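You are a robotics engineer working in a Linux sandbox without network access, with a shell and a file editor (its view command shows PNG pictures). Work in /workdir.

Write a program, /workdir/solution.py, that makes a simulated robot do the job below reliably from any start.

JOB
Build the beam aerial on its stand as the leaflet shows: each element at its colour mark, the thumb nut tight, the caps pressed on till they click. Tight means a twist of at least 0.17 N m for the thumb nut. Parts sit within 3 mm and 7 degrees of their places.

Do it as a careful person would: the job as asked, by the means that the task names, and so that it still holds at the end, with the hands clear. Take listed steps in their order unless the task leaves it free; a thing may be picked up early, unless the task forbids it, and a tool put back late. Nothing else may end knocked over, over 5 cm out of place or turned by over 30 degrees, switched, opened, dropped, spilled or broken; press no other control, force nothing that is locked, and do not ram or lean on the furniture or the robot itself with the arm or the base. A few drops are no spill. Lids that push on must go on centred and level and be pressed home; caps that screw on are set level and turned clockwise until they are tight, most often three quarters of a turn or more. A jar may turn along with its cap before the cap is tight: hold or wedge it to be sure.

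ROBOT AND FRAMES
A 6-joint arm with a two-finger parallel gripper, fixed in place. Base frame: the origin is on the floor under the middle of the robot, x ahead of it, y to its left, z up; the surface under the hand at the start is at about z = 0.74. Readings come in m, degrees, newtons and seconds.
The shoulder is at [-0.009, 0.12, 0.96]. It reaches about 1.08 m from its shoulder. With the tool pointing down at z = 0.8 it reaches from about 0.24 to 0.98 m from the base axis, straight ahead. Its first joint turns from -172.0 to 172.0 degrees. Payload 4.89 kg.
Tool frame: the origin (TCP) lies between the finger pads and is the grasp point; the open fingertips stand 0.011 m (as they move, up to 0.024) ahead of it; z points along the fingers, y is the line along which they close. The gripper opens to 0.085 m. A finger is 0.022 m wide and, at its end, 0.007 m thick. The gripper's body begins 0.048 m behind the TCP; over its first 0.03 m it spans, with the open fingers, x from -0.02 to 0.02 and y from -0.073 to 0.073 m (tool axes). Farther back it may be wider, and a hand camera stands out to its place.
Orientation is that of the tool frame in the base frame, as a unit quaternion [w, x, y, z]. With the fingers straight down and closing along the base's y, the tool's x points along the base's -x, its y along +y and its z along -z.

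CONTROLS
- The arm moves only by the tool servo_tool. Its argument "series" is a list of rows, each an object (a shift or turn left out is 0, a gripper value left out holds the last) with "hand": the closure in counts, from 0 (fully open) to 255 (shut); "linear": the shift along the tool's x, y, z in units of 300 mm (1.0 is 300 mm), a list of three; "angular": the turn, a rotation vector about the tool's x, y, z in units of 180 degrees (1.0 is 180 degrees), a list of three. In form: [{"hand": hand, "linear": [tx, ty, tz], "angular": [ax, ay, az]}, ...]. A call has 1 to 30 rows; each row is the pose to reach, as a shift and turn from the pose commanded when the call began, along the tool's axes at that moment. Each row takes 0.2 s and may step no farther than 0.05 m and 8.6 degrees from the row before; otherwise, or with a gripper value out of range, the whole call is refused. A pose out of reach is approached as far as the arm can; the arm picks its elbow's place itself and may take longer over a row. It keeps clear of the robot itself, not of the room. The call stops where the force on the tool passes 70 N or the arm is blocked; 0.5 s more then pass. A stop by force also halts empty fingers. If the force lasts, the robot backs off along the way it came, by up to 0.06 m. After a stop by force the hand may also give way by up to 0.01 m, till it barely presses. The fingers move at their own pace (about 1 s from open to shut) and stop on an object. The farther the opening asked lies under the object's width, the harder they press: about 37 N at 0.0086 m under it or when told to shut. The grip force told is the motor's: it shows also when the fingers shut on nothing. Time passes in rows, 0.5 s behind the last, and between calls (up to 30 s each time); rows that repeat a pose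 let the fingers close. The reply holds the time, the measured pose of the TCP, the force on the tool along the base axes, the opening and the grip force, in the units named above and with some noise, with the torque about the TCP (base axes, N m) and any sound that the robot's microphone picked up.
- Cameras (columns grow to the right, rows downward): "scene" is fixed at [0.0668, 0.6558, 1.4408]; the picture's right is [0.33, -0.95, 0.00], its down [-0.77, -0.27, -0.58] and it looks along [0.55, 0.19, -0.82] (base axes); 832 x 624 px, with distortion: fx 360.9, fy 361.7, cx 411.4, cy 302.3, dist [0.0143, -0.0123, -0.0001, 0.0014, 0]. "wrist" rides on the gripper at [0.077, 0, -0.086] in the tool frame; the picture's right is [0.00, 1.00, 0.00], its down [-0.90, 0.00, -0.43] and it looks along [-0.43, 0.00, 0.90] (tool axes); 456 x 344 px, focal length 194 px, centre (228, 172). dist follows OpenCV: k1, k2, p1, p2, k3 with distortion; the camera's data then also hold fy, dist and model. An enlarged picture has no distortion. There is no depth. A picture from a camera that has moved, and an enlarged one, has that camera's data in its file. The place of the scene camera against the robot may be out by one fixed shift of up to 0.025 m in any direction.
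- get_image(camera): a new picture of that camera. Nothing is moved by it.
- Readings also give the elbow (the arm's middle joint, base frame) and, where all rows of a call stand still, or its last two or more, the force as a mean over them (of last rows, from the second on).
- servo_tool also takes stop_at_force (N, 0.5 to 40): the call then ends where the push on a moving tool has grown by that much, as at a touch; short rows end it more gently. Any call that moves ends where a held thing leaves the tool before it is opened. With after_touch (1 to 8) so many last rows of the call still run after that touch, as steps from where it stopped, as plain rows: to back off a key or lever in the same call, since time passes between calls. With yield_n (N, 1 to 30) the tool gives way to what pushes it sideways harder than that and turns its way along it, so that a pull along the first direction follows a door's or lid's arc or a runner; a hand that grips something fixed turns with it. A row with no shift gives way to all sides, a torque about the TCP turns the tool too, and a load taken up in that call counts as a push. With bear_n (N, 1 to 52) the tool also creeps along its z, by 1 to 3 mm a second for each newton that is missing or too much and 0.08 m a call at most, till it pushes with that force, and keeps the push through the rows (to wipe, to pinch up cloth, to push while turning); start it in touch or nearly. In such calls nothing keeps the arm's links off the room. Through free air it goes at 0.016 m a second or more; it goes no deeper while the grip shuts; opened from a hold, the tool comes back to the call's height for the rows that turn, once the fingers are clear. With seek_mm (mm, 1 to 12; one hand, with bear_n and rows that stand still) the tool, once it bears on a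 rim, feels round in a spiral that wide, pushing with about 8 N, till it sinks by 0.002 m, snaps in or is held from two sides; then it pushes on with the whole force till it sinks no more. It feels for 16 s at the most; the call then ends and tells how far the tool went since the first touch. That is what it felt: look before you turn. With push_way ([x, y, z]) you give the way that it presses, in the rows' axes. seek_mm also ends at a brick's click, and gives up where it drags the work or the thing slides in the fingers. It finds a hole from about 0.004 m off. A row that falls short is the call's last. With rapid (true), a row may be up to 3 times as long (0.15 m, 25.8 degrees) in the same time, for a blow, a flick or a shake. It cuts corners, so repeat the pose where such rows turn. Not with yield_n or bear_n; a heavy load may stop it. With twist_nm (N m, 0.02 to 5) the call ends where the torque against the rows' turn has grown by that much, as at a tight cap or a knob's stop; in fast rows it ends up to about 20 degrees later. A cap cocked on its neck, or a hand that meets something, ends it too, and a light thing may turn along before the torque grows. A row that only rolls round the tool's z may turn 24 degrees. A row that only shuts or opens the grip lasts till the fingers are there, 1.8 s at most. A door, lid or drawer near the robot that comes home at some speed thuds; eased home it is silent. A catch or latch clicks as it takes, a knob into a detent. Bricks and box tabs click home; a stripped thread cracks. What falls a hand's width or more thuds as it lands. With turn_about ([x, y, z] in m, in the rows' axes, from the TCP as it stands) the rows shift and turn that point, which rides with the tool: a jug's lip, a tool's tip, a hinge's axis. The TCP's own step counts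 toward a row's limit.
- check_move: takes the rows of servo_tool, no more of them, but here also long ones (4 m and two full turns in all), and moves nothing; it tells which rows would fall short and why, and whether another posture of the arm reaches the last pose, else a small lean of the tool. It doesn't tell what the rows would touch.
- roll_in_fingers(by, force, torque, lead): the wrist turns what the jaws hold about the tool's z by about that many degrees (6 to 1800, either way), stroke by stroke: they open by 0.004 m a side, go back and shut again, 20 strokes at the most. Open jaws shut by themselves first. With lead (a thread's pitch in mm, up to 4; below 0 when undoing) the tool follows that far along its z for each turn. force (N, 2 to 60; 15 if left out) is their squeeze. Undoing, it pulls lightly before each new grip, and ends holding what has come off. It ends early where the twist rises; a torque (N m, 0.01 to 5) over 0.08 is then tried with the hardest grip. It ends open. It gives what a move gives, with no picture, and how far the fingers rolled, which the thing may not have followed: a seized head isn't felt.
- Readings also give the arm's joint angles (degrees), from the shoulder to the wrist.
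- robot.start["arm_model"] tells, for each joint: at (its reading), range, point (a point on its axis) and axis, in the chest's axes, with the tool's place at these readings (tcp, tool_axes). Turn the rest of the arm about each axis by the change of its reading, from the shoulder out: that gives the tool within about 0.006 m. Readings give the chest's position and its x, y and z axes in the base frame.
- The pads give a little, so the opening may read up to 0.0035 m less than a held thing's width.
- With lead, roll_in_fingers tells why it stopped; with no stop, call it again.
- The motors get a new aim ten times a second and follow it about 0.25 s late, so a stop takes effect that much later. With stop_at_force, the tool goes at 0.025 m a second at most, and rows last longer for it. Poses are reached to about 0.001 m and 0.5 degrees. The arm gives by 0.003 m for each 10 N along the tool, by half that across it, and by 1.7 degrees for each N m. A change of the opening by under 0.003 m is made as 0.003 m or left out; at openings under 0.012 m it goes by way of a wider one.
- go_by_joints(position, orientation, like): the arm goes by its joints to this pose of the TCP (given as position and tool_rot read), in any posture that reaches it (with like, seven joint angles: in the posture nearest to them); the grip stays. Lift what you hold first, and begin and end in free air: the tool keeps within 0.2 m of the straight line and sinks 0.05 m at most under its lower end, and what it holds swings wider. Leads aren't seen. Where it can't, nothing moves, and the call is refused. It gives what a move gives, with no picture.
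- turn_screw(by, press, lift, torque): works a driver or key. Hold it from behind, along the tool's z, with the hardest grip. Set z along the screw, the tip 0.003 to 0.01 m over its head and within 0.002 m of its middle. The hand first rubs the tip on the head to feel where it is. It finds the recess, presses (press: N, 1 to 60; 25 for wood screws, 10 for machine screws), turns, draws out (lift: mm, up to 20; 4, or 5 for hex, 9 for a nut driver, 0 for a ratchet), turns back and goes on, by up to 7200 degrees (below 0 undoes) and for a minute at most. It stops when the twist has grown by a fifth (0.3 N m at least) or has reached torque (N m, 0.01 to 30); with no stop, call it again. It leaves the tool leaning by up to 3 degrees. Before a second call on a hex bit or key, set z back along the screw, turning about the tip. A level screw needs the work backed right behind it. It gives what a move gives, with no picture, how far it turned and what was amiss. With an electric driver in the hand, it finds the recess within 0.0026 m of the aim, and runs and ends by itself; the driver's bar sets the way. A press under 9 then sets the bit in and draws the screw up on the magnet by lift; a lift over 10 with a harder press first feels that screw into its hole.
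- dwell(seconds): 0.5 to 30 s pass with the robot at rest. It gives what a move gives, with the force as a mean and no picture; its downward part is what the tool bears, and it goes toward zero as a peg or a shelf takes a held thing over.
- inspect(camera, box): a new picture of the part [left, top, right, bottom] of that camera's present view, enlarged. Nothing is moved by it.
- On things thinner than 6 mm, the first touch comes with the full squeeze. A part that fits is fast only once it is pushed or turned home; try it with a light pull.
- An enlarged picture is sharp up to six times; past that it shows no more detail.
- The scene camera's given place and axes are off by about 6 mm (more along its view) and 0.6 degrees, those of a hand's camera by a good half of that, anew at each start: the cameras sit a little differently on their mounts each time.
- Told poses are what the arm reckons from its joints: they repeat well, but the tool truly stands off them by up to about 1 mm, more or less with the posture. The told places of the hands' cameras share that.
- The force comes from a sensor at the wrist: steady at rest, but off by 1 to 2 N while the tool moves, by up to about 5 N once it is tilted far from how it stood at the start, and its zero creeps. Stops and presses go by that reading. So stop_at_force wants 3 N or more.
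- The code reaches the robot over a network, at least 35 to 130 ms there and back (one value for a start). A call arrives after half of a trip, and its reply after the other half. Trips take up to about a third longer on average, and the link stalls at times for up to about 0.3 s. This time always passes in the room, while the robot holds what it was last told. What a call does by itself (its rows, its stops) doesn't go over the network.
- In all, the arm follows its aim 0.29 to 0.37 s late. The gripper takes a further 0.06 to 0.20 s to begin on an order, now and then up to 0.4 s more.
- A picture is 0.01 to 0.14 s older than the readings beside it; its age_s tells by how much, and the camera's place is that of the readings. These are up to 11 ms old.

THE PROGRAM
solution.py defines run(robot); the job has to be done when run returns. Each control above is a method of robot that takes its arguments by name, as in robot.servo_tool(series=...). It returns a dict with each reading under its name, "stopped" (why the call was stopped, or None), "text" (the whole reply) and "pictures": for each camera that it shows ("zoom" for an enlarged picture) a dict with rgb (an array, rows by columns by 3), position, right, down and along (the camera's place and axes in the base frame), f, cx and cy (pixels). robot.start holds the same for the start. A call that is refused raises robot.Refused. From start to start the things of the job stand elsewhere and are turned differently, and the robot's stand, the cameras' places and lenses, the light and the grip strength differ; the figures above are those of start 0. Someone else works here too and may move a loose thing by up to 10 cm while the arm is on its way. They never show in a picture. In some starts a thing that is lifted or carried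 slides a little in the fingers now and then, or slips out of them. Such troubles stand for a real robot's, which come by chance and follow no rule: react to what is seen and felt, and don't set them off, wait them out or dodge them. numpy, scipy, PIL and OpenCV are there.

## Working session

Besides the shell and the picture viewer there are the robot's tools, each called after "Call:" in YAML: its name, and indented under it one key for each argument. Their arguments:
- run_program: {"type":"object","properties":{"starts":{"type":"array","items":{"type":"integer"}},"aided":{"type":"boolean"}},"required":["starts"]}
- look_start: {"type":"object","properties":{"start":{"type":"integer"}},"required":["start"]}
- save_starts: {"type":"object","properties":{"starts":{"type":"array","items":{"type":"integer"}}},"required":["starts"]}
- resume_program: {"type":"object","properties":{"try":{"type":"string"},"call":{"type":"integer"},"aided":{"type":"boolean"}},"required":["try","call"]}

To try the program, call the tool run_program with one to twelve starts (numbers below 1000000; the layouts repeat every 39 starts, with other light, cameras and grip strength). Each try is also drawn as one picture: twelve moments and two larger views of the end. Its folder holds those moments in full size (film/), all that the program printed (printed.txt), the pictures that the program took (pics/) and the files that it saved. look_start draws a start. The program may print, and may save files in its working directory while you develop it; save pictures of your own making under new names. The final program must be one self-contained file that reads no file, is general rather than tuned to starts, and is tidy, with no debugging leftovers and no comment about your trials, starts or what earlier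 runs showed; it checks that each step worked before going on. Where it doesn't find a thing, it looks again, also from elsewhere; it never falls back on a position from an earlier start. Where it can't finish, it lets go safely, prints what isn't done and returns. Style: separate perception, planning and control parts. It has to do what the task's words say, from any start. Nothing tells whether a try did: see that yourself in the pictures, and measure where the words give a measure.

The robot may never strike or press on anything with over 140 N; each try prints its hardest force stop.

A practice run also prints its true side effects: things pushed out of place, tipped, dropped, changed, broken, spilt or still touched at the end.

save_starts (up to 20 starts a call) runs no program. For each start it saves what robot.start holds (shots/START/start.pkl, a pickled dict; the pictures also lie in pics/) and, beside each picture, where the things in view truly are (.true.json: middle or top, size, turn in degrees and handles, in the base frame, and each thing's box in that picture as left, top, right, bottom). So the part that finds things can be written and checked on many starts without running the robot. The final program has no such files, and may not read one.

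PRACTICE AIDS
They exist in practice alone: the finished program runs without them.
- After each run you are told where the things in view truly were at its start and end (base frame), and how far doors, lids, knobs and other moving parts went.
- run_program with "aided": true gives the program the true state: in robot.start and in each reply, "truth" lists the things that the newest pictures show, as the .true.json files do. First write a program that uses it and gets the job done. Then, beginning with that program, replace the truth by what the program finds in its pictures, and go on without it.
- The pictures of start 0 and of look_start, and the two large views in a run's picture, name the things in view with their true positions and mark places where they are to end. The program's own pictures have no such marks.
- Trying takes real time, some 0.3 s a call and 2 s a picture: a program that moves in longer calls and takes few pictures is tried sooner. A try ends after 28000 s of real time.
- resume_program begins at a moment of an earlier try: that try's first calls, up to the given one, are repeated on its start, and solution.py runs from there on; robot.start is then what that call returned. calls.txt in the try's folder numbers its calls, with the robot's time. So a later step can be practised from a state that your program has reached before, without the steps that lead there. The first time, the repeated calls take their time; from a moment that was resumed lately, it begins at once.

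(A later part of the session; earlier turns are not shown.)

Call:
run_program:
  starts: [73,74,75,76,77,78,41,46,51,82]
  aided: true

```text
start 73: the program ran to its end; ended at 1139 s after 511 calls; force stops 0; side effects: none; picture: runs/026_start73/film.png
truly, at the start (base frame, m): aerial boom middle [0.327, 0.496, 0.764], turned -43.0 degrees; element saddle middle [0.439, 0.47, 0.75], turned -22.0 degrees; red element middle [0.371, 0.782, 0.747], turned -56.0 degrees; element saddle middle [0.569, 0.501, 0.75], turned -80.0 degrees; gold element middle [0.24, 0.98, 0.747], turned 153.0 degrees; element saddle middle [0.892, 0.464, 0.75], turned -26.0 degrees; green element middle [0.312, 0.61, 0.747], turned 54.0 degrees; element saddle middle [0.57, 0.646, 0.75], turned -35.0 degrees; blue element middle [0.302, 0.916, 0.747], turned -46.0 degrees; element saddle middle [0.675, 0.612, 0.75], turned -16.0 degrees; purple element middle [0.227, 0.759, 0.747], turned -26.0 degrees; thumb nut middle [0.546, 0.334, 0.747], turned -122.0 degrees; keeper cap middle [0.638, 0.525, 0.748], turned -176.0 degrees; keeper cap middle [0.821, 0.487, 0.748], turned 95.0 degrees; keeper cap middle [0.711, 0.496, 0.748], turned 153.0 degrees; keeper cap middle [0.769, 0.496, 0.748], turned 22.0 degrees
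truly, at the end (base frame, m): aerial boom middle [0.487, 0.595, 0.828], turned -45.0 degrees; element saddle middle [0.431, 0.65, 0.826], turned -45.0 degrees; red element middle [0.385, 0.695, 0.835], turned -44.0 degrees; element saddle middle [0.526, 0.556, 0.826], turned 135.0 degrees; gold element middle [0.432, 0.65, 0.835], turned 135.0 degrees; element saddle middle [0.588, 0.495, 0.826], turned -45.0 degrees; green element middle [0.462, 0.62, 0.835], turned -44.0 degrees; element saddle middle [0.386, 0.696, 0.826], turned 136.0 degrees; blue element middle [0.525, 0.557, 0.835], turned -45.0 degrees; element saddle middle [0.462, 0.62, 0.826], turned 136.0 degrees; purple element middle [0.588, 0.495, 0.835], turned -45.0 degrees; thumb nut middle [0.491, 0.59, 0.831], turned 114.0 degrees; keeper cap middle [0.526, 0.556, 0.851], turned 157.0 degrees; keeper cap middle [0.588, 0.495, 0.851], turned 79.0 degrees; keeper cap middle [0.386, 0.696, 0.851], turned 168.0 degrees; keeper cap middle [0.462, 0.62, 0.851], turned 22.0 degrees
The aerial is built.

start 74: the program ran to its end; ended at 1185 s after 544 calls; force stops 0; side effects: none; picture: runs/026_start74/film.png
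truly, at the start (base frame, m): aerial boom middle [0.225, 0.631, 0.764], turned -42.0 degrees; element saddle middle [0.502, 0.541, 0.75], turned 5.0 degrees; red element middle [0.224, 0.895, 0.747], turned -38.0 degrees; element saddle middle [0.592, 0.414, 0.75], turned 62.0 degrees; gold element middle [0.036, 0.829, 0.747], turned -114.0 degrees; element saddle middle [0.77, 0.439, 0.75], turned -115.0 degrees; green element middle [0.327, 0.77, 0.747], turned -35.0 degrees; element saddle middle [0.505, 0.335, 0.75], turned 161.0 degrees; blue element middle [0.161, 0.976, 0.747], turned -21.0 degrees; element saddle middle [0.867, 0.379, 0.75], turned 149.0 degrees; purple element middle [0.267, 0.827, 0.747], turned 113.0 degrees; thumb nut middle [0.401, 0.535, 0.747], turned 137.0 degrees; keeper cap middle [0.645, 0.501, 0.748], turned -40.0 degrees; keeper cap middle [0.728, 0.585, 0.748], turned -12.0 degrees; keeper cap middle [0.679, 0.56, 0.748], turned -50.0 degrees; keeper cap middle [0.858, 0.606, 0.748], turned -20.0 degrees
truly, at the end (base frame, m): aerial boom middle [0.416, 0.666, 0.828], turned -45.0 degrees; element saddle middle [0.315, 0.766, 0.826], turned 135.0 degrees; red element middle [0.315, 0.766, 0.835], turned -45.0 degrees; element saddle middle [0.361, 0.721, 0.826], turned 135.0 degrees; gold element middle [0.361, 0.72, 0.835], turned 135.0 degrees; element saddle middle [0.455, 0.627, 0.826], turned -44.0 degrees; green element middle [0.391, 0.691, 0.835], turned -45.0 degrees; element saddle middle [0.391, 0.691, 0.826], turned -45.0 degrees; blue element middle [0.455, 0.627, 0.835], turned -44.0 degrees; element saddle middle [0.518, 0.566, 0.826], turned 135.0 degrees; purple element middle [0.518, 0.566, 0.835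], turned 134.0 degrees; thumb nut middle [0.421, 0.661, 0.831], turned 13.0 degrees; keeper cap middle [0.361, 0.721, 0.851], turned -37.0 degrees; keeper cap middle [0.455, 0.627, 0.851], turned -27.0 degrees; keeper cap middle [0.391, 0.69, 0.851], turned -49.0 degrees; keeper cap middle [0.517, 0.566, 0.851], turned -12.0 degrees
The aerial is built.

start 75: the program ran to its end; ended at 1100 s after 532 calls; force stops 0; side effects: none; picture: runs/026_start75/film.png
truly, at the start (base frame, m): aerial boom middle [0.292, 0.39, 0.764], turned -50.0 degrees; element saddle middle [0.68, 0.225, 0.75], turned -145.0 degrees; red element middle [0.109, 0.809, 0.747], turned -43.0 degrees; element saddle middle [0.579, 0.124, 0.75], turned -139.0 degrees; gold element middle [-0.077, 0.871, 0.747], turned 15.0 degrees; element saddle middle [0.524, 0.35, 0.75], turned 14.0 degrees; green element middle [0.171, 0.615, 0.747], turned -39.0 degrees; element saddle middle [0.456, 0.548, 0.75], turned 62.0 degrees; blue element middle [0.104, 0.913, 0.747], turned -59.0 degrees; element saddle middle [0.347, 0.481, 0.75], turned -31.0 degrees; purple element middle [0.151, 0.764, 0.747], turned -37.0 degrees; thumb nut middle [0.444, 0.619, 0.747], turned 142.0 degrees; keeper cap middle [0.632, 0.616, 0.748], turned -90.0 degrees; keeper cap middle [0.678, 0.48, 0.748], turned -83.0 degrees; keeper cap middle [0.539, 0.435, 0.748], turned -45.0 degrees; keeper cap middle [0.684, 0.424, 0.748], turned 134.0 degrees
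truly, at the end (base frame, m): aerial boom middle [0.345, 0.596, 0.828], turned -45.0 degrees; element saddle middle [0.384, 0.557, 0.826], turned -45.0 degrees; red element middle [0.244, 0.697, 0.835], turned -44.0 degrees; element saddle middle [0.445, 0.496, 0.826], turned 135.0 degrees; gold element middle [0.29, 0.651, 0.835], turned -45.0 degrees; element saddle middle [0.29, 0.651, 0.826], turned 135.0 degrees; green element middle [0.32, 0.62, 0.835], turned -45.0 degrees; element saddle middle [0.32, 0.62, 0.826], turned 135.0 degrees; blue element middle [0.384, 0.557, 0.835], turned -45.0 degrees; element saddle middle [0.244, 0.697, 0.826], turned -44.0 degrees; purple element middle [0.444, 0.495, 0.835], turned -45.0 degrees; thumb nut middle [0.35, 0.59, 0.831], turned 77.0 degrees; keeper cap middle [0.29, 0.651, 0.851], turned -133.0 degrees; keeper cap middle [0.32, 0.621, 0.851], turned -76.0 degrees; keeper cap middle [0.244, 0.697, 0.851], turned -30.0 degrees; keeper cap middle [0.384, 0.557, 0.851], turned 121.0 degrees
The aerial is built.

start 76: the program ran to its end; ended at 1009 s after 472 calls; force stops 0; side effects: none; picture: runs/026_start76/film.png
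truly, at the start (base frame, m): aerial boom middle [0.237, 0.572, 0.764], turned -54.0 degrees; element saddle middle [0.513, 0.287, 0.75], turned -157.0 degrees; red element middle [0.237, 0.774, 0.747], turned -47.0 degrees; element saddle middle [0.589, 0.538, 0.75], turned -100.0 degrees; gold element middle [0.169, 0.871, 0.747], turned -51.0 degrees; element saddle middle [0.543, 0.579, 0.75], turned 127.0 degrees; green element middle [0.331, 0.661, 0.747], turned -31.0 degrees; element saddle middle [0.475, 0.674, 0.75], turned -8.0 degrees; blue element middle [0.261, 0.882, 0.747], turned -32.0 degrees; element saddle middle [0.564, 0.164, 0.75], turned 54.0 degrees; purple element middle [0.317, 0.75, 0.747], turned -33.0 degrees; thumb nut middle [0.532, 0.432, 0.747], turned -85.0 degrees; keeper cap middle [0.62, 0.423, 0.748], turned 95.0 degrees; keeper cap middle [0.762, 0.387, 0.748], turned -155.0 degrees; keeper cap middle [0.66, 0.374, 0.748], turned -95.0 degrees; keeper cap middle [0.844, 0.437, 0.748], turned 128.0 degrees
truly, at the end (base frame, m): aerial boom middle [0.451, 0.56, 0.828], turned -45.0 degrees; element saddle middle [0.491, 0.521, 0.826], turned 135.0 degrees; red element middle [0.351, 0.662, 0.835], turned -45.0 degrees; element saddle middle [0.427, 0.585, 0.826], turned -45.0 degrees; gold element middle [0.396, 0.615, 0.835], turned -45.0 degrees; element saddle middle [0.35, 0.661, 0.826], turned 135.0 degrees; green element middle [0.427, 0.585, 0.835], turned -45.0 degrees; element saddle middle [0.397, 0.615, 0.826], turned -45.0 degrees; blue element middle [0.49, 0.521, 0.835], turned -45.0 degrees; element saddle middle [0.552, 0.46, 0.826], turned 135.0 degrees; purple element middle [0.552, 0.46, 0.835],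 turned -45.0 degrees; thumb nut middle [0.456, 0.555, 0.831], turned -139.0 degrees; keeper cap middle [0.351, 0.661, 0.851], turned 35.0 degrees; keeper cap middle [0.427, 0.585, 0.851], turned -155.0 degrees; keeper cap middle [0.396, 0.615, 0.851], turned -110.0 degrees; keeper cap middle [0.552, 0.46, 0.851], turned 114.0 degrees
The aerial is built.

start 77: the program ran to its end; ended at 1380 s after 647 calls; force stops 0; side effects: none; picture: runs/026_start77/film.png
truly, at the start (base frame, m): aerial boom middle [0.523, 0.544, 0.764], turned 148.0 degrees; element saddle middle [0.643, 0.32, 0.75], turned -63.0 degrees; red element middle [0.284, 0.891, 0.747], turned -44.0 degrees; element saddle middle [0.845, 0.592, 0.75], turned -93.0 degrees; gold element middle [0.141, 0.922, 0.747], turned -59.0 degrees; element saddle middle [0.558, 0.315, 0.75], turned -8.0 degrees; green element middle [0.299, 0.711, 0.747], turned -55.0 degrees; element saddle middle [0.405, 0.532, 0.75], turned 166.0 degrees; blue element middle [0.26, 0.919, 0.747], turned -41.0 degrees; element saddle middle [0.531, 0.757, 0.75], turned 8.0 degrees; purple element middle [0.323, 0.854, 0.747], turned -30.0 degrees; thumb nut middle [0.493, 0.459, 0.747], turned -168.0 degrees; keeper cap middle [0.63, 0.573, 0.748], turned -21.0 degrees; keeper cap middle [0.724, 0.45, 0.748], turned -36.0 degrees; keeper cap middle [0.804, 0.51, 0.748], turned -150.0 degrees; keeper cap middle [0.905, 0.467, 0.748], turned -82.0 degrees
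truly, at the end (base frame, m): aerial boom middle [0.487, 0.666, 0.828], turned -45.0 degrees; element saddle middle [0.588, 0.566, 0.826], turned -44.0 degrees; red element middle [0.385, 0.766, 0.835], turned -45.0 degrees; element saddle middle [0.526, 0.627, 0.826], turned 136.0 degrees; gold element middle [0.431, 0.721, 0.835], turned -45.0 degrees; element saddle middle [0.462, 0.69, 0.826], turned 136.0 degrees; green element middle [0.462, 0.691, 0.835], turned 136.0 degrees; element saddle middle [0.431, 0.721, 0.826], turned 135.0 degrees; blue element middle [0.527, 0.627, 0.835], turned -44.0 degrees; element saddle middle [0.386, 0.766, 0.826], turned -45.0 degrees; purple element middle [0.588, 0.566, 0.835], turned -44.0 degrees; thumb nut middle [0.491, 0.661, 0.831], turned -115.0 degrees; keeper cap middle [0.526, 0.627, 0.851], turned -42.0 degrees; keeper cap middle [0.385, 0.766, 0.851], turned -2.0 degrees; keeper cap middle [0.431, 0.721, 0.851], turned -151.0 degrees; keeper cap middle [0.588, 0.566, 0.851], turned 166.0 degrees
boom: the green element isn't where it was; trying again
boom: the part slipped out of the fingers; trying again
green element on pin 3: the part slipped out of the fingers; trying again
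cap on pin 1: it has shifted in the fingers; trying again
cap on pin 4: the part slipped out of the fingers; trying again
The aerial is built.

start 78: the program ran to its end; ended at 1071 s after 509 calls; force stops 0; side effects: none; picture: runs/026_start78/film.png
truly, at the start (base frame, m): aerial boom middle [0.381, 0.453, 0.764], turned -12.0 degrees; element saddle middle [0.447, 0.61, 0.75], turned -107.0 degrees; red element middle [0.232, 0.765, 0.747], turned -44.0 degrees; element saddle middle [0.822, 0.306, 0.75], turned 130.0 degrees; gold element middle [0.151, 0.869, 0.747], turned 105.0 degrees; element saddle middle [0.65, 0.289, 0.75], turned -33.0 degrees; green element middle [0.31, 0.684, 0.747], turned -79.0 degrees; element saddle middle [0.646, 0.128, 0.75], turned -49.0 degrees; blue element middle [0.11, 0.71, 0.747], turned -48.0 degrees; element saddle middle [0.698, 0.535, 0.75], turned -68.0 degrees; purple element middle [0.184, 0.6, 0.747], turned -73.0 degrees; thumb nut middle [0.549, 0.302, 0.747], turned 133.0 degrees; keeper cap middle [0.584, 0.487, 0.748], turned -60.0 degrees; keeper cap middle [0.68, 0.476, 0.748], turned -75.0 degrees; keeper cap middle [0.711, 0.293, 0.748], turned 145.0 degrees; keeper cap middle [0.856, 0.441, 0.748], turned 91.0 degrees
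truly, at the end (base frame, m): aerial boom middle [0.416, 0.525, 0.828], turned -45.0 degrees; element saddle middle [0.314, 0.625, 0.826], turned 136.0 degrees; red element middle [0.314, 0.625, 0.835], turned -43.0 degrees; element saddle middle [0.517, 0.425, 0.826], turned 135.0 degrees; gold element middle [0.36, 0.579, 0.835], turned 136.0 degrees; element saddle middle [0.391, 0.549, 0.826], turned 136.0 degrees; green element middle [0.391, 0.55, 0.835], turned -44.0 degrees; element saddle middle [0.455, 0.487, 0.826], turned 136.0 degrees; blue element middle [0.455, 0.487, 0.835], turned -45.0 degrees; element saddle middle [0.361, 0.58, 0.826], turned -44.0 degrees; purple element middle [0.517, 0.425, 0.835], turned -45.0 degrees; thumb nut middle [0.421, 0.52, 0.831], turned -166.0 degrees; keeper cap middle [0.314, 0.625, 0.851], turned -52.0 degrees; keeper cap middle [0.36, 0.58, 0.851], turned -89.0 degrees; keeper cap middle [0.391, 0.549, 0.851], turned 143.0 degrees; keeper cap middle [0.517, 0.425, 0.851], turned 76.0 degrees
boom: the part slipped out of the fingers; trying again
boom: the part slipped out of the fingers; trying again
The aerial is built.

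start 41: the program ran to its end; ended at 1074 s after 508 calls; force stops 0; side effects: none; picture: runs/026_start41/film.png
truly, at the start (base frame, m): aerial boom middle [0.183, 0.549, 0.764], turned 138.0 degrees; element saddle middle [0.451, 0.473, 0.75], turned -131.0 degrees; red element middle [0.19, 0.81, 0.747], turned -40.0 degrees; element saddle middle [0.629, 0.396, 0.75], turned -27.0 degrees; gold element middle [0.133, 0.954, 0.747], turned 113.0 degrees; element saddle middle [0.361, 0.391, 0.75], turned 96.0 degrees; green element middle [0.253, 0.637, 0.747], turned 158.0 degrees; element saddle middle [0.564, 0.182, 0.75], turned 46.0 degrees; blue element middle [0.096, 0.803, 0.747], turned -50.0 degrees; element saddle middle [0.708, 0.483, 0.75], turned -65.0 degrees; purple element middle [0.195, 0.711, 0.747], turned -59.0 degrees; thumb nut middle [0.52, 0.245, 0.747], turned 75.0 degrees; keeper cap middle [0.513, 0.41, 0.748], turned -93.0 degrees; keeper cap middle [0.612, 0.329, 0.748], turned 51.0 degrees; keeper cap middle [0.784, 0.567, 0.748], turned 97.0 degrees; keeper cap middle [0.713, 0.381, 0.748], turned -66.0 degrees
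truly, at the end (base frame, m): aerial boom middle [0.38, 0.56, 0.828], turned -45.0 degrees; element saddle middle [0.325, 0.615, 0.826], turned -45.0 degrees; red element middle [0.278, 0.661, 0.835], turned -44.0 degrees; element saddle middle [0.356, 0.584, 0.826], turned 135.0 degrees; gold element middle [0.325, 0.615, 0.835], turned 135.0 degrees; element saddle middle [0.278, 0.661, 0.826], turned 136.0 degrees; green element middle [0.356, 0.585, 0.835], turned 135.0 degrees; element saddle middle [0.482, 0.461, 0.826], turned -45.0 degrees; blue element middle [0.42, 0.522, 0.835], turned -44.0 degrees; element saddle middle [0.419, 0.522, 0.826], turned -44.0 degrees; purple element middle [0.482, 0.46, 0.835], turned -45.0 degrees; thumb nut middle [0.385, 0.555, 0.831], turned -49.0 degrees; keeper cap middle [0.279, 0.661, 0.851], turned -52.0 degrees; keeper cap middle [0.325, 0.615, 0.851], turned 58.0 degrees; keeper cap middle [0.481, 0.46, 0.851], turned 74.0 degrees; keeper cap middle [0.355, 0.585, 0.851], turned -87.0 degrees
boom: the green element isn't where it was; trying again
The aerial is built.

start 46: the program ran to its end; ended at 1048 s after 482 calls; force stops 0; side effects: none; picture: runs/026_start46/film.png
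truly, at the start (base frame, m): aerial boom middle [0.336, 0.602, 0.764], turned -45.0 degrees; element saddle middle [0.644, 0.509, 0.75], turned -148.0 degrees; red element middle [0.316, 0.845, 0.747], turned -46.0 degrees; element saddle middle [0.706, 0.387, 0.75], turned 150.0 degrees; gold element middle [0.216, 0.991, 0.747], turned 85.0 degrees; element saddle middle [0.98, 0.411, 0.75], turned -116.0 degrees; green element middle [0.409, 0.717, 0.747], turned 126.0 degrees; element saddle middle [0.51, 0.466, 0.75], turned 112.0 degrees; blue element middle [0.223, 0.83, 0.747], turned -27.0 degrees; element saddle middle [0.738, 0.577, 0.75], turned -155.0 degrees; purple element middle [0.339, 0.782, 0.747], turned -61.0 degrees; thumb nut middle [0.524, 0.396, 0.747], turned -135.0 degrees; keeper cap middle [0.83, 0.555, 0.748], turned -134.0 degrees; keeper cap middle [0.717, 0.534, 0.748], turned 119.0 degrees; keeper cap middle [0.807, 0.339, 0.748], turned 23.0 degrees; keeper cap middle [0.78, 0.27, 0.748], turned 33.0 degrees
truly, at the end (base frame, m): aerial boom middle [0.522, 0.631, 0.828], turned -45.0 degrees; element saddle middle [0.497, 0.655, 0.826], turned -45.0 degrees; red element middle [0.42, 0.732, 0.835], turned -45.0 degrees; element saddle middle [0.56, 0.592, 0.826], turned 134.0 degrees; gold element middle [0.467, 0.686, 0.835], turned 135.0 degrees; element saddle middle [0.622, 0.53, 0.826], turned 135.0 degrees; green element middle [0.497, 0.655, 0.835], turned 135.0 degrees; element saddle middle [0.42, 0.732, 0.826], turned 135.0 degrees; blue element middle [0.56, 0.592, 0.835], turned -45.0 degrees; element saddle middle [0.467, 0.686, 0.826], turned -45.0 degrees; purple element middle [0.622, 0.53, 0.835], turned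 -44.0 degrees; thumb nut middle [0.527, 0.626, 0.831], turned 100.0 degrees; keeper cap middle [0.467, 0.686, 0.851], turned -148.0 degrees; keeper cap middle [0.421, 0.732, 0.851], turned 45.0 degrees; keeper cap middle [0.497, 0.655, 0.851], turned 23.0 degrees; keeper cap middle [0.56, 0.592, 0.851], turned 34.0 degrees
blue element on pin 4: the blue element isn't where it was; trying again
The aerial is built.

start 51: the program ran to its end; ended at 1154 s after 526 calls; force stops 0; side effects: none; picture: runs/026_start51/film.png
truly, at the start (base frame, m): aerial boom middle [0.392, 0.586, 0.764], turned 129.0 degrees; element saddle middle [0.633, 0.701, 0.75], turned -35.0 degrees; red element middle [0.384, 0.879, 0.747], turned -43.0 degrees; element saddle middle [0.598, 0.366, 0.75], turned -115.0 degrees; gold element middle [0.212, 0.965, 0.747], turned -74.0 degrees; element saddle middle [0.736, 0.287, 0.75], turned 56.0 degrees; green element middle [0.447, 0.712, 0.747], turned -75.0 degrees; element saddle middle [0.764, 0.556, 0.75], turned -13.0 degrees; blue element middle [0.234, 0.763, 0.747], turned -58.0 degrees; element saddle middle [0.638, 0.529, 0.75], turned 153.0 degrees; purple element middle [0.42, 0.832, 0.747], turned -38.0 degrees; thumb nut middle [0.673, 0.407, 0.747], turned 56.0 degrees; keeper cap middle [0.753, 0.502, 0.748], turned 157.0 degrees; keeper cap middle [0.742, 0.393, 0.748], turned 3.0 degrees; keeper cap middle [0.954, 0.481, 0.748], turned 146.0 degrees; keeper cap middle [0.884, 0.458, 0.748], turned -30.0 degrees
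truly, at the end (base frame, m): aerial boom middle [0.557, 0.596, 0.828], turned -45.0 degrees; element saddle middle [0.457, 0.697, 0.826], turned -46.0 degrees; red element middle [0.457, 0.697, 0.835], turned -46.0 degrees; element saddle middle [0.533, 0.621, 0.826], turned 135.0 degrees; gold element middle [0.502, 0.65, 0.835], turned -45.0 degrees; element saddle middle [0.597, 0.557, 0.826], turned 135.0 degrees; green element middle [0.533, 0.621, 0.835], turned -45.0 degrees; element saddle middle [0.503, 0.651, 0.826], turned -45.0 degrees; blue element middle [0.596, 0.556, 0.835], turned -46.0 degrees; element saddle middle [0.657, 0.495, 0.826], turned 134.0 degrees; purple element middle [0.657, 0.495, 0.835], turned -46.0 degrees; thumb nut middle [0.562, 0.59, 0.831], turned 114.0 degrees; keeper cap middle [0.457, 0.697, 0.851], turned 67.0 degrees; keeper cap middle [0.502, 0.651, 0.851], turned 3.0 degrees; keeper cap middle [0.657, 0.495, 0.851], turned 153.0 degrees; keeper cap middle [0.596, 0.557, 0.851], turned -46.0 degrees
saddle on pin 1: the saddle isn't where it was; trying again
green element on pin 3: the part slipped out of the fingers; trying again
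blue element on pin 4: the part slipped out of the fingers; trying again
The aerial is built.

start 82: the program ran to its end; ended at 1066 s after 473 calls; force stops 0; side effects: none; picture: runs/026_start82/film.png
truly, at the start (base frame, m): aerial boom middle [0.232, 0.489, 0.764], turned 125.0 degrees; element saddle middle [0.532, 0.333, 0.75], turned -57.0 degrees; red element middle [0.25, 0.676, 0.747], turned -49.0 degrees; element saddle middle [0.641, 0.291, 0.75], turned -48.0 degrees; gold element middle [0.133, 0.892, 0.747], turned 106.0 degrees; element saddle middle [0.54, 0.18, 0.75], turned -173.0 degrees; green element middle [0.326, 0.657, 0.747], turned 144.0 degrees; element saddle middle [0.49, 0.591, 0.75], turned 72.0 degrees; blue element middle [0.145, 0.732, 0.747], turned 123.0 degrees; element saddle middle [0.76, 0.131, 0.75], turned -47.0 degrees; purple element middle [0.228, 0.735, 0.747], turned -42.0 degrees; thumb nut middle [0.457, 0.263, 0.747], turned 22.0 degrees; keeper cap middle [0.64, 0.445, 0.748], turned 144.0 degrees; keeper cap middle [0.619, 0.371, 0.748], turned -36.0 degrees; keeper cap middle [0.692, 0.44, 0.748], turned -123.0 degrees; keeper cap middle [0.754, 0.5, 0.748], turned -178.0 degrees
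truly, at the end (base frame, m): aerial boom middle [0.416, 0.525, 0.828], turned -45.0 degrees; element saddle middle [0.361, 0.58, 0.826], turned -45.0 degrees; red element middle [0.315, 0.626, 0.835], turned -45.0 degrees; element saddle middle [0.391, 0.55, 0.826], turned 134.0 degrees; gold element middle [0.361, 0.581, 0.835], turned 135.0 degrees; element saddle middle [0.455, 0.486, 0.826], turned 134.0 degrees; green element middle [0.391, 0.55, 0.835], turned 134.0 degrees; element saddle middle [0.315, 0.626, 0.826], turned 135.0 degrees; blue element middle [0.455, 0.486, 0.835], turned 134.0 degrees; element saddle middle [0.516, 0.425, 0.826], turned -45.0 degrees; purple element middle [0.516, 0.425, 0.835], turned -45.0 degrees; thumb nut middle [0.421, 0.52, 0.831], turned 80.0 degrees; keeper cap middle [0.315, 0.626, 0.851], turned 155.0 degrees; keeper cap middle [0.361, 0.58, 0.851], turned -49.0 degrees; keeper cap middle [0.391, 0.55, 0.851], turned -128.0 degrees; keeper cap middle [0.455, 0.486, 0.851], turned -179.0 degrees
The aerial is built.
```

```bash
cd /workdir; ls; ls w w/src; wc -l w/src/*; cat w/build.sh; cat w/hooks.py
```

```text
__pycache__
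pics
runs
shots
solution.py
start0
w
w:
allth.pkl
base.py
bench.py
bench2.py
build.sh
calls.py
corr.pkl
dev.py
dims.py
dims2.py
e1.py
ed.py
exp_drop.py
exp_nut.py
exp_rod.py
exp_slip.py
exp_survey.py
exp_tumble.py
fit0.py
hooks.py
lay.png
lay.py
lg.sh
m0.png
m16.png
m24.png
m32.png
m8.png
mont.py
o1.png
o1.txt
o2.png
o2.txt
ortho.py
showshots.py
slides.py
src
src_old1
src_old2
stand.pkl
t1.py
t10.py
t11.py
t12.py
t2.py
t20.py
t21.py
t22.py
t23.py
t24.py
t25.py
t26.py
t27.py
t28.py
t29.py
t3.py
t30.py
t31.py
t32.py
t33.py
t4.py
t5.py
t6.py
t7.py
t8.py
t9.py
tm.py
tt.py
v.png
v2.png

w/src:
a_geometry.py
b_parts.py
c_fit.py
d_survey.py
e_planning.py
f_control.py
g_job.py
   199 w/src/a_geometry.py
   153 w/src/b_parts.py
   313 w/src/c_fit.py
   435 w/src/d_survey.py
   478 w/src/e_planning.py
   109 w/src/f_control.py
   501 w/src/g_job.py
  2188 total
#!/bin/sh
cd /workdir; cat w/src/[a-z]_*.py w/hooks.py $1 > solution.py; python -m py_compile solution.py && wc -l solution.py


# ---- development only ----
import pickle as _pickle, time as _time, traceback as _tb
np.set_printoptions(suppress=True, precision=4, linewidth=200)
_log = None; _count = [0]; _calls = []; _states = []; _views = {}; _last = {"opening": 0.085}
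def _overlay(v, items):
    im = cv2.resize(v.rgb[:, :, ::-1], None, fx=1.5, fy=1.5, interpolation=cv2.INTER_CUBIC)
    for it in items:
        shape, T = it[:2]
        s = Sight(v, shape, list(it[2]) if len(it) > 2 else []); C = inverse(v.pose) @ T
        pts, tg, n, tr = s.match(C, 2)
        if not len(pts): continue
        px = v.pixels(apply(C, pts)); m = np.abs(((px - tg) * n).sum(1))
        for u, ok in zip(px, (tr > 0.3) & (m < 1.3)):
            cv2.circle(im, tuple(np.round((u + 0.5) * 1.5 - 0.5).astype(int).tolist()), 0, (0, 255, 0) if ok else (0, 0, 255), -1)
    return im
def trace(*words, view=None, items=(), scene=None, planner=None, mounting=None):
    text = " ".join(f"{w:.3f}" if isinstance(w, float) else str(w) for w in words)
    if view is not None:
        _count[0] += 1
        im = _overlay(view, items); cv2.putText(im, f"{_count[0]} " + text[:70], (4, 16), 0, 0.5, (0, 255, 255), 1)
        _views[_count[0]] = dict(words=text, png=cv2.imencode(".png", view.rgb)[1], geo={k: getattr(view, k) for k in ("focal", "centre", "size", "pose", "tool")}, opening=_last["opening"], truth=_calls[-1][2].get("truth"), poses=[it[1] for it in items], call=len(_calls) - 1, parts=[(p.kind.name, p.pose, p.mounted) for p in _last["scene"].parts] if "scene" in _last else [])
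        cv2.imwrite(f"t{_count[0]:03d}.jpg", im); text += f" <t{_count[0]:03d}>"
    if scene is not None:
        _last["scene"] = scene
        _pickle.dump(dict(stand=scene.stand, leaflet=scene.leaflet, parts=[(p.kind.name, p.pose, p.mounted) for p in scene.parts], seen=scene.map.seen, bare=scene.map.bare, points=scene.map.points[0, 0], furniture=[(b.frames, b.halves) for b in planner.furniture], mounting=mounting and vars(mounting)), open(words[0] + ".pkl", "wb"))
        text += " missing " + str([k.name for k in scene.missing()]) + f" n={len(scene.parts)}"
    if words[0] in ("SETBACK", "GIVE UP") and "scene" in _last:
        _states.append(dict(words=text, call=len(_calls) - 1, parts=[(p.kind.name, p.pose, p.mounted, p.perched) for p in _last["scene"].parts])); text += f" <s{len(_states) - 1}>"
    if _log: _log.write(text + "\n"); _log.flush()
class _Recorder:
    def __init__(s, robot): s.r = robot; s.start = robot.start; s.Refused = robot.Refused; _calls.append(("start", {}, robot.start))
    def __getattr__(s, name):
        def call(**kw):
            r = getattr(s.r, name)(**kw); _calls.append((name, kw, {k: v for k, v in r.items() if k != "pictures"})); _last["opening"] = r.get("opening", _last["opening"])
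            if name not in ("inspect", "get_image"):
                known = ("time_s", "position", "tool_rot", "ft_", "opening", "grip_force", "joint", "elbow", "chest")
                rest = " | ".join(l for l in r["text"].splitlines() if l.strip() and not l.startswith(known + ("mean force",)))
                o = {k: v for k, v in kw.items() if k != "series"}
                hand = kw.get("series", [{}])[0].get("hand", "")
                if o or rest or hand != "" or r["stopped"]:
                    _log.write(f"   #{len(_calls)-1} t={r['time_s']} {name} {len(kw.get('series', []))} {o} h={hand} p={r['position']} f={r['ft_force']} tq={r['ft_torque']} op={r['opening']} g={r['grip_force']} {rest[:400]}\n")
            return r
        return call
_run = run
def run(robot):
    global _log
    _log = open("log.txt", "w"); t = _time.time()
    try: _run(_Recorder(robot))
    except Exception: _log.write(_tb.format_exc()); print(_tb.format_exc()[-600:])
    finally:
        _log.write(f"real {_time.time()-t:.0f}s cpu {_time.process_time():.0f}s calls {len(_calls)}\n"); _log.flush()
        _pickle.dump(_calls, open("calls.pkl", "wb")); _pickle.dump(_views, open("views.pkl", "wb")); _pickle.dump(_states, open("states.pkl", "wb"))
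_scan = scan
def scan(camera, scene):
    out = _scan(camera, scene); trace("scan", view=out[0]); _views[_count[0]]["masks"] = (np.packbits(np.array([*out[1].values(), out[2]])), list(out[1])); return out
```

```bash
cd /workdir; cat w/src/a_geometry.py w/src/b_parts.py
```

```text
import contextlib
import functools
import heapq
import itertools
from dataclasses import dataclass, field, replace

import cv2
import numpy as np
from scipy import ndimage
from scipy.optimize import least_squares
from scipy.spatial import ConvexHull
from scipy.spatial.transform import Rotation

MM = 1e-3
X, Y, Z = np.eye(3)


# =============================================================================
# Geometry: poses are 4 x 4 matrices, lengths metres, angles degrees
# =============================================================================

def pose(position=(0, 0, 0), rotation=None):
    matrix = np.eye(4)
    matrix[:3, 3] = position
    if rotation is not None:
        matrix[:3, :3] = rotation
    return matrix


def shift(x=0.0, y=0.0, z=0.0):
    return pose((x, y, z))


def turn(axis, degrees):
    return pose(rotation=Rotation.from_rotvec(np.radians(degrees) * np.asarray(axis, float)).as_matrix())


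def screw(six):
    """The pose of a shift (three values) and a rotation vector (three, in radians)."""
    return pose(six[:3], cv2.Rodrigues(np.asarray(six[3:6], float))[0])


def inverse(matrix):
    return np.linalg.inv(matrix)


def about(frame, move):
    """A move that is given in this frame's axes and about its origin, as one of the outer frame."""
    return frame @ move @ inverse(frame)


def apply(matrix, points):
    return np.asarray(points, float) @ matrix[:3, :3].T + matrix[:3, 3]


def place(matrix):
    return matrix[:3, 3].copy()


def rotation_vector(matrix):
    return Rotation.from_matrix(matrix[:3, :3]).as_rotvec()


def angle_of(matrix):
    return float(np.degrees(np.linalg.norm(rotation_vector(matrix))))


def is_close(first, second, distance, degrees):
    step = inverse(first) @ second
    return np.linalg.norm(place(step)) < distance and angle_of(step) < degrees


def unit(vector):
    vector = np.asarray(vector, float)
    return vector / np.maximum(np.linalg.norm(vector, axis=-1, keepdims=True), 1e-12)


def bearing(vector):
    return float(np.degrees(np.arctan2(vector[1], vector[0])))


def heading(degrees):
    return np.array([np.cos(np.radians(degrees)), np.sin(np.radians(degrees)), 0.0])


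def wrap(degrees, period=360.0):
    return (degrees + period / 2) % period - period / 2


def flat_distance(a, b):
    return float(np.hypot(a[0] - b[0], a[1] - b[1]))


def blend(start, end, fraction):
    """The pose that lies this far along the straight way between two poses."""
    step = inverse(start) @ end
    return start @ screw(fraction * np.r_[place(step), rotation_vector(step)])


class Solid:
    """A convex body, given by its corners in millimetres."""

    def __init__(self, corners):
        self.corners = np.asarray(corners, float) * MM
        hull = ConvexHull(self.corners)
        self.planes = np.unique(np.round(hull.equations, 7), axis=0)
        self.ridges = []
        for i, triangle in enumerate(hull.simplices):
            for k, j in enumerate(hull.neighbors[i]):
                first, second = hull.equations[i, :3], hull.equations[j, :3]
                if j > i and first @ second < 0.99999:
                    self.ridges.append((*self.corners[np.delete(triangle, k)], first, second))

    def distance(self, points):
        """How far points lie outside (never overrated); below zero inside."""
        return (points @ self.planes[:, :3].T + self.planes[:, 3]).max(axis=-1)

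    def hides(self, points, eye):
        """Which points are out of sight from the eye because of this body."""
        height = points @ self.planes[:, :3].T + self.planes[:, 3] + 0.03 * MM
        rate = (eye - points) @ self.planes[:, :3].T
        rate[np.abs(rate) < 1e-12] = 1e-12
        crossing = -height / rate
        enter = np.where(rate < 0, crossing, 0.0).max(axis=1)
        leave = np.where(rate > 0, crossing, 1.0).min(axis=1)
        return np.maximum(enter, 0.0) < np.minimum(leave, 1.0)


def block(xs, ys, zs):
    return Solid(list(itertools.product(xs, ys, zs)))


def prism(axis, span, outline):
    """An outline in the two other axes, drawn out along this axis (0, 1 or 2)."""
    return Solid([np.insert(np.array(corner, float), axis, end) for corner in outline for end in span])


def circle(radius, centre, axis=2, sides=32):
    angles = np.arange(sides) * 2 * np.pi / sides
    return np.insert(radius * np.c_[np.cos(angles), np.sin(angles)], axis, 0.0, axis=1) + centre


def lathe(profile, centre=(0, 0, 0), axis=2, sides=32):
    """A round body from pairs of radius and place along its axis."""
    return Solid(np.vstack([circle(radius, centre + along * np.eye(3)[axis], axis, sides)
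                            for radius, along in profile]))


class Shape:
    """Convex bodies and outlines drawn on them (holes, marks), with points along all their edges."""

    def __init__(self, solids, outlines=(), spacing=0.8):
        self.solids = list(solids)
        self.corners = np.vstack([solid.corners for solid in self.solids])
        self.low, self.high = self.corners.min(axis=0), self.corners.max(axis=0)
        self.middle, self.sides = (self.low + self.high) / 2, self.high - self.low
        ridges = [ridge + (False,) for solid in self.solids for ridge in solid.ridges]
        for outline, normal in outlines:
            outline = np.asarray(outline, float) * MM
            ridges += [(a, b, normal, normal, True) for a, b in zip(outline, np.roll(outline, -1, axis=0))]
        rows = []
        for a, b, first, second, drawn in ridges:
            count = max(1, round(np.linalg.norm(b - a) / (spacing * MM)))
            along = (np.arange(count)[:, None] + 0.5) / count
            rows.append(np.c_[a + along * (b - a), np.tile(np.r_[unit(b - a), first, second, drawn], (count, 1))])
        rows = np.vstack(rows)
        points, tangents, first, second, drawn = np.split(rows, [3, 6, 9, 12], axis=1)
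        drawn = drawn[:, 0] > 0
        sharp = drawn | ((first * second).sum(axis=1) < np.cos(np.radians(25)))
        filled = self._filled_share(points, tangents, first)
        keep = (filled < 0.95) & (drawn | ~sharp | (np.abs(filled - 0.5) > 0.045))
        self.points, self.tangents, self.sharp = points[keep], tangents[keep], sharp[keep]
        self.first, self.second, self.drawn = first[keep], second[keep], drawn[keep]

    def _filled_share(self, points, tangents, normals):
        """How much of a small ring round each edge point is material: a half on a mere seam."""
        angles = (np.arange(36) + 0.37)[:, None, None] * np.pi / 18
        ring = points + 0.05 * MM * (np.cos(angles) * normals + np.sin(angles) * np.cross(tangents, normals))
        inside = np.zeros(ring.shape[:2], bool)
        for solid in self.solids:
            near = solid.distance(points) < 0.1 * MM
            inside[:, near] |= solid.distance(ring[:, near]) < 0
        return inside.mean(axis=0)

    def distance(self, points):
        return np.min([solid.distance(points) for solid in self.solids], axis=0)

    def hides(self, points, eye):
        return np.any([solid.hides(points, eye) for solid in self.solids], axis=0)

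    def seen_from(self, eye):
        """Indices of the edge points that show from the eye: creases that face it, and outlines."""
        sight = unit(eye - self.points)
        first, second = (sight * self.first).sum(axis=1), (sight * self.second).sum(axis=1)
        index = np.flatnonzero(np.where(self.sharp, np.maximum(first, second) > 0.03, first * second < 0))
        return index[~self.hides(self.points[index], eye)]

    def box_corners(self):
        return np.array(list(itertools.product(*zip(self.low, self.high))))


# =============================================================================
# The kit and the hand: shapes in millimetres, each about its hole, underside at zero
# =============================================================================

SIDES = (1, -1)
PINS = (-150, -85, -42, 48, 135)
BOOM_SEAT, BOOM_TOP, STUD_TOP, PIN_TOP = 64, 84, 92, 112    # heights over the table
SADDLE_SEAT, ELEMENT_SEAT, CAP_SEAT = 76, 88, 102
MARK = (14.5, 19.5)                                         # a colour mark's span, from its pin
HUES = {"red": 0, "gold": 43, "green": 135, "blue": 220, "purple": 278, "orange": 20, "teal": 185}
ELEMENT_LENGTHS = {"red": 172, "gold": 163, "green": 153, "blue": 147, "purple": 141}


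def peg(radius, foot, top, x=0.0):
    return lathe([(radius, foot), (radius, top - 1.3), (radius - 1, top)], (x, 0, 0), sides=20)


def hole(radius, height, x=0.0, y=0.0, normal=Z):
    return circle(radius, (x, y, height)), normal


LOCATING_PIN = Shape([peg(2.45, BOOM_SEAT, 73, 22)], spacing=0.3)
STAND = Shape(
    [block((-48, 48), (-38, 38), (0, 6)), lathe([(12.5, 6), (12.5, 56)]), block((-30, 30), (-15.4, 15.4), (56, 64)),
     peg(3, BOOM_SEAT, STUD_TOP), *LOCATING_PIN.solids]
    + [prism(0, (-26, 26), [(s * 10.4, 64), (s * 15.4, 64), (s * 15.4, 72), (s * 12.2, 72), (s * 10.4, 70)])
       for s in SIDES],
    [hole(4, 6.3, a * 38, b * 28) for a in SIDES for b in SIDES], spacing=1.2)

LEAFLET = Shape([block((-211, 211), (0, 303), (-2, 0))], spacing=6.0)   # x along its lower edge
LEAFLET_FOOT = Shape([block((-211, 211), (0, 195), (0, 2))], spacing=20.0)
LEAFLET_SLOPE = turn(X, 60)


@dataclass(frozen=True)
class Grip:
    """Where the pads take a part (millimetres, in the part's frame)."""
    width: float
    centre: tuple           # a point that has to lie between the pads
    across: int             # the axis along which they close
    bite: float             # how far the fingertips go past that point, at the most
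    cost: float = 0.0
    least_bite: float = 2.5


@dataclass(eq=False)
class Kind:
    """A sort of part."""
    name: str
    colour: str
    shape: Shape
    twins: tuple            # the turns about its hole that leave it looking the same
    tumbles: list           # the attitudes, other than upright, in which it can lie
    grips: list             # with these it can be put on the aerial
    other_grips: list       # with these it can only be moved or turned over

    @property
    def attitudes(self):
        return [pose(), *self.tumbles]

    @property
    def is_long(self):
        return self.shape.sides.max() > 0.1


ROUND = tuple(range(0, 360, 15))

BOOM = Kind(
    "boom", "white",
    Shape([block((-176, 162), (-10, 10), (0, 20))] + [peg(2.5, 20, 48, x) for x in PINS],
          [hole(radius, z, x, normal=up) for radius, x in ((3.4, 0), (2.9, 22)) for z, up in ((20, Z), (0, -Z))]
          + [([(x + MARK[a], b * 9.5, 20) for a, b in ((0, 1), (1, 1), (1, -1), (0, -1))], Z) for x in PINS], 1.0),
    (0,), [turn(X, 90), turn(X, -90)],
    [Grip(20, (x, 0, 15), 1, 7, abs(x + 7) / 25) for x in (-7, -63, 70)],
    [Grip(5, (-42, 0, 38), 0, 8, 1), Grip(5, (48, 0, 38), 0, 8, 3)]
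    + [Grip(20, (x, 0, 10), 2, 7, abs(x + 7) / 25) for x in (-7, -63, 70)])

NUT = Kind(
    "thumb nut", "orange",
    Shape([lathe([(7, 0), (7, 4.15)]), lathe([(12, 4.15), (12, 14.95)])],
          [hole(3.2, 14.95), hole(3.2, 0, normal=-Z)], 0.5),
    ROUND, [turn(X, 90), turn(X, 180)], [Grip(24, (0, 0, 10), 0, 6.5)], [Grip(24, (0, 0, 7.5), 0, 4, 0.5)])

SADDLE = Kind(
    "saddle", "white",
    Shape([block((-13, 13), (-15.5, 15.5), (8, 12))]
          + [prism(0, (-13, 13), [(s * 10.4, 8), (s * 15.5, 8), (s * 15.5, 0), (s * 12, 0), (s * 10.4, 1.9)])
             for s in SIDES]
          + [prism(1, (-15.5, 15.5), [(s * 7.4, 12), (s * 13, 12), (s * 13, 20), (s * 9.2, 20), (s * 7.4, 18)])
             for s in SIDES],
          [hole(3, 12), hole(3, 8, normal=-Z)], 0.5),
    (0, 180), [turn(X, 90), turn(Y, 90), turn(X, 180)],
    [Grip(31, (0, 0, 9), 1, 5.5), Grip(26, (0, 0, 13), 0, 4, 0.3)], [])

ELEMENTS = {colour: Kind(
    f"{colour} element", colour,
    Shape([block((-7, 7), (-15, 15), (0, 14)), lathe([(3.8, -length / 2), (3.8, length / 2)], (0, 0, 7), axis=1)],
          [hole(2.85, 14), hole(2.85, 0, normal=-Z)], 0.7),
    (0, 180), [turn(Y, 90)], [Grip(14, (0, 0, 9), 0, 5)],
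    [Grip(14, (0, 0, 7), 2, 4)] + [Grip(30, (x, 0, 12), 1, 1.8, 4, 1.8) for x in (-5, 5)]
    + [Grip(7.5, (0, s * y, 7), across, 7, y / 20, 3.5) for s in SIDES for y in (30, 47, 62) for across in (0, 2)])
    for colour, length in ELEMENT_LENGTHS.items()}

CAP = Kind(
    "cap", "black", Shape([lathe([(8.4, 0), (8.4, 14), (6.5, 16.5)])], [hole(3.2, 0, normal=-Z)], 0.5),
    ROUND, [turn(X, 90), turn(X, 180)], [Grip(17, (0, 0, 10), 0, 6.5)], [Grip(17, (0, 0, 3), 0, 6.5, 0.5)])

KIT = {BOOM: 1, **{kind: 1 for kind in ELEMENTS.values()}, NUT: 1, SADDLE: 5, CAP: 5}


@dataclass(eq=False)
class Part:
    kind: Kind
    pose: np.ndarray
    mounted: bool = False
    perched: bool = False       # it lies on or against something, not flat on the table
    parked: bool = False        # it has been put where it is out of the way

    @property
    def is_upright(self):
        return self.pose[2, 2] > 0.99 and not self.perched

    @property
    def middle(self):
        return apply(self.pose, self.kind.shape.middle)


def resting(kind, attitude, centre, degrees, level):
    """The pose of a part that lies in this attitude on a level plane, its middle over this point."""
    turned = turn(Z, degrees) @ attitude
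    middle = apply(turned, kind.shape.middle)
    lowest = apply(turned, kind.shape.corners)[:, 2].min()
    return shift(centre[0] - middle[0], centre[1] - middle[1], level - lowest) @ turned


def fingertips(opening):
    """How far the fingertips stand ahead of the tool's origin at this opening (millimetres)."""
    return np.sqrt(57.5 ** 2 - (opening / 2 - 5.7) ** 2) - 33.5


@functools.lru_cache(maxsize=None)
def fingers(opening):
    tip, inner = fingertips(opening), opening / 2
    pieces = [(11, 0, 6.6, 37.5, 0), (7.5, 6.6, 13.5, 38, 6), (14, 0, 32, 58, 37)]
    return [block((-half, half), (s * (inner + near), s * (inner + far)), (tip - top, tip - end))
            for half, near, far, top, end in pieces for s in SIDES]


HAND_CAMERA = (0.077, 0.0, -0.086)
HAND_BODY = [block((-20, 20), (-73, 73), (-100, -48)), block((-20, 20), (-45, 45), (-48, -36)),
             block((-40, 40), (-40, 40), (-290, -78)), block((-55, 99), (-15, 15), (-122, -81))]
```

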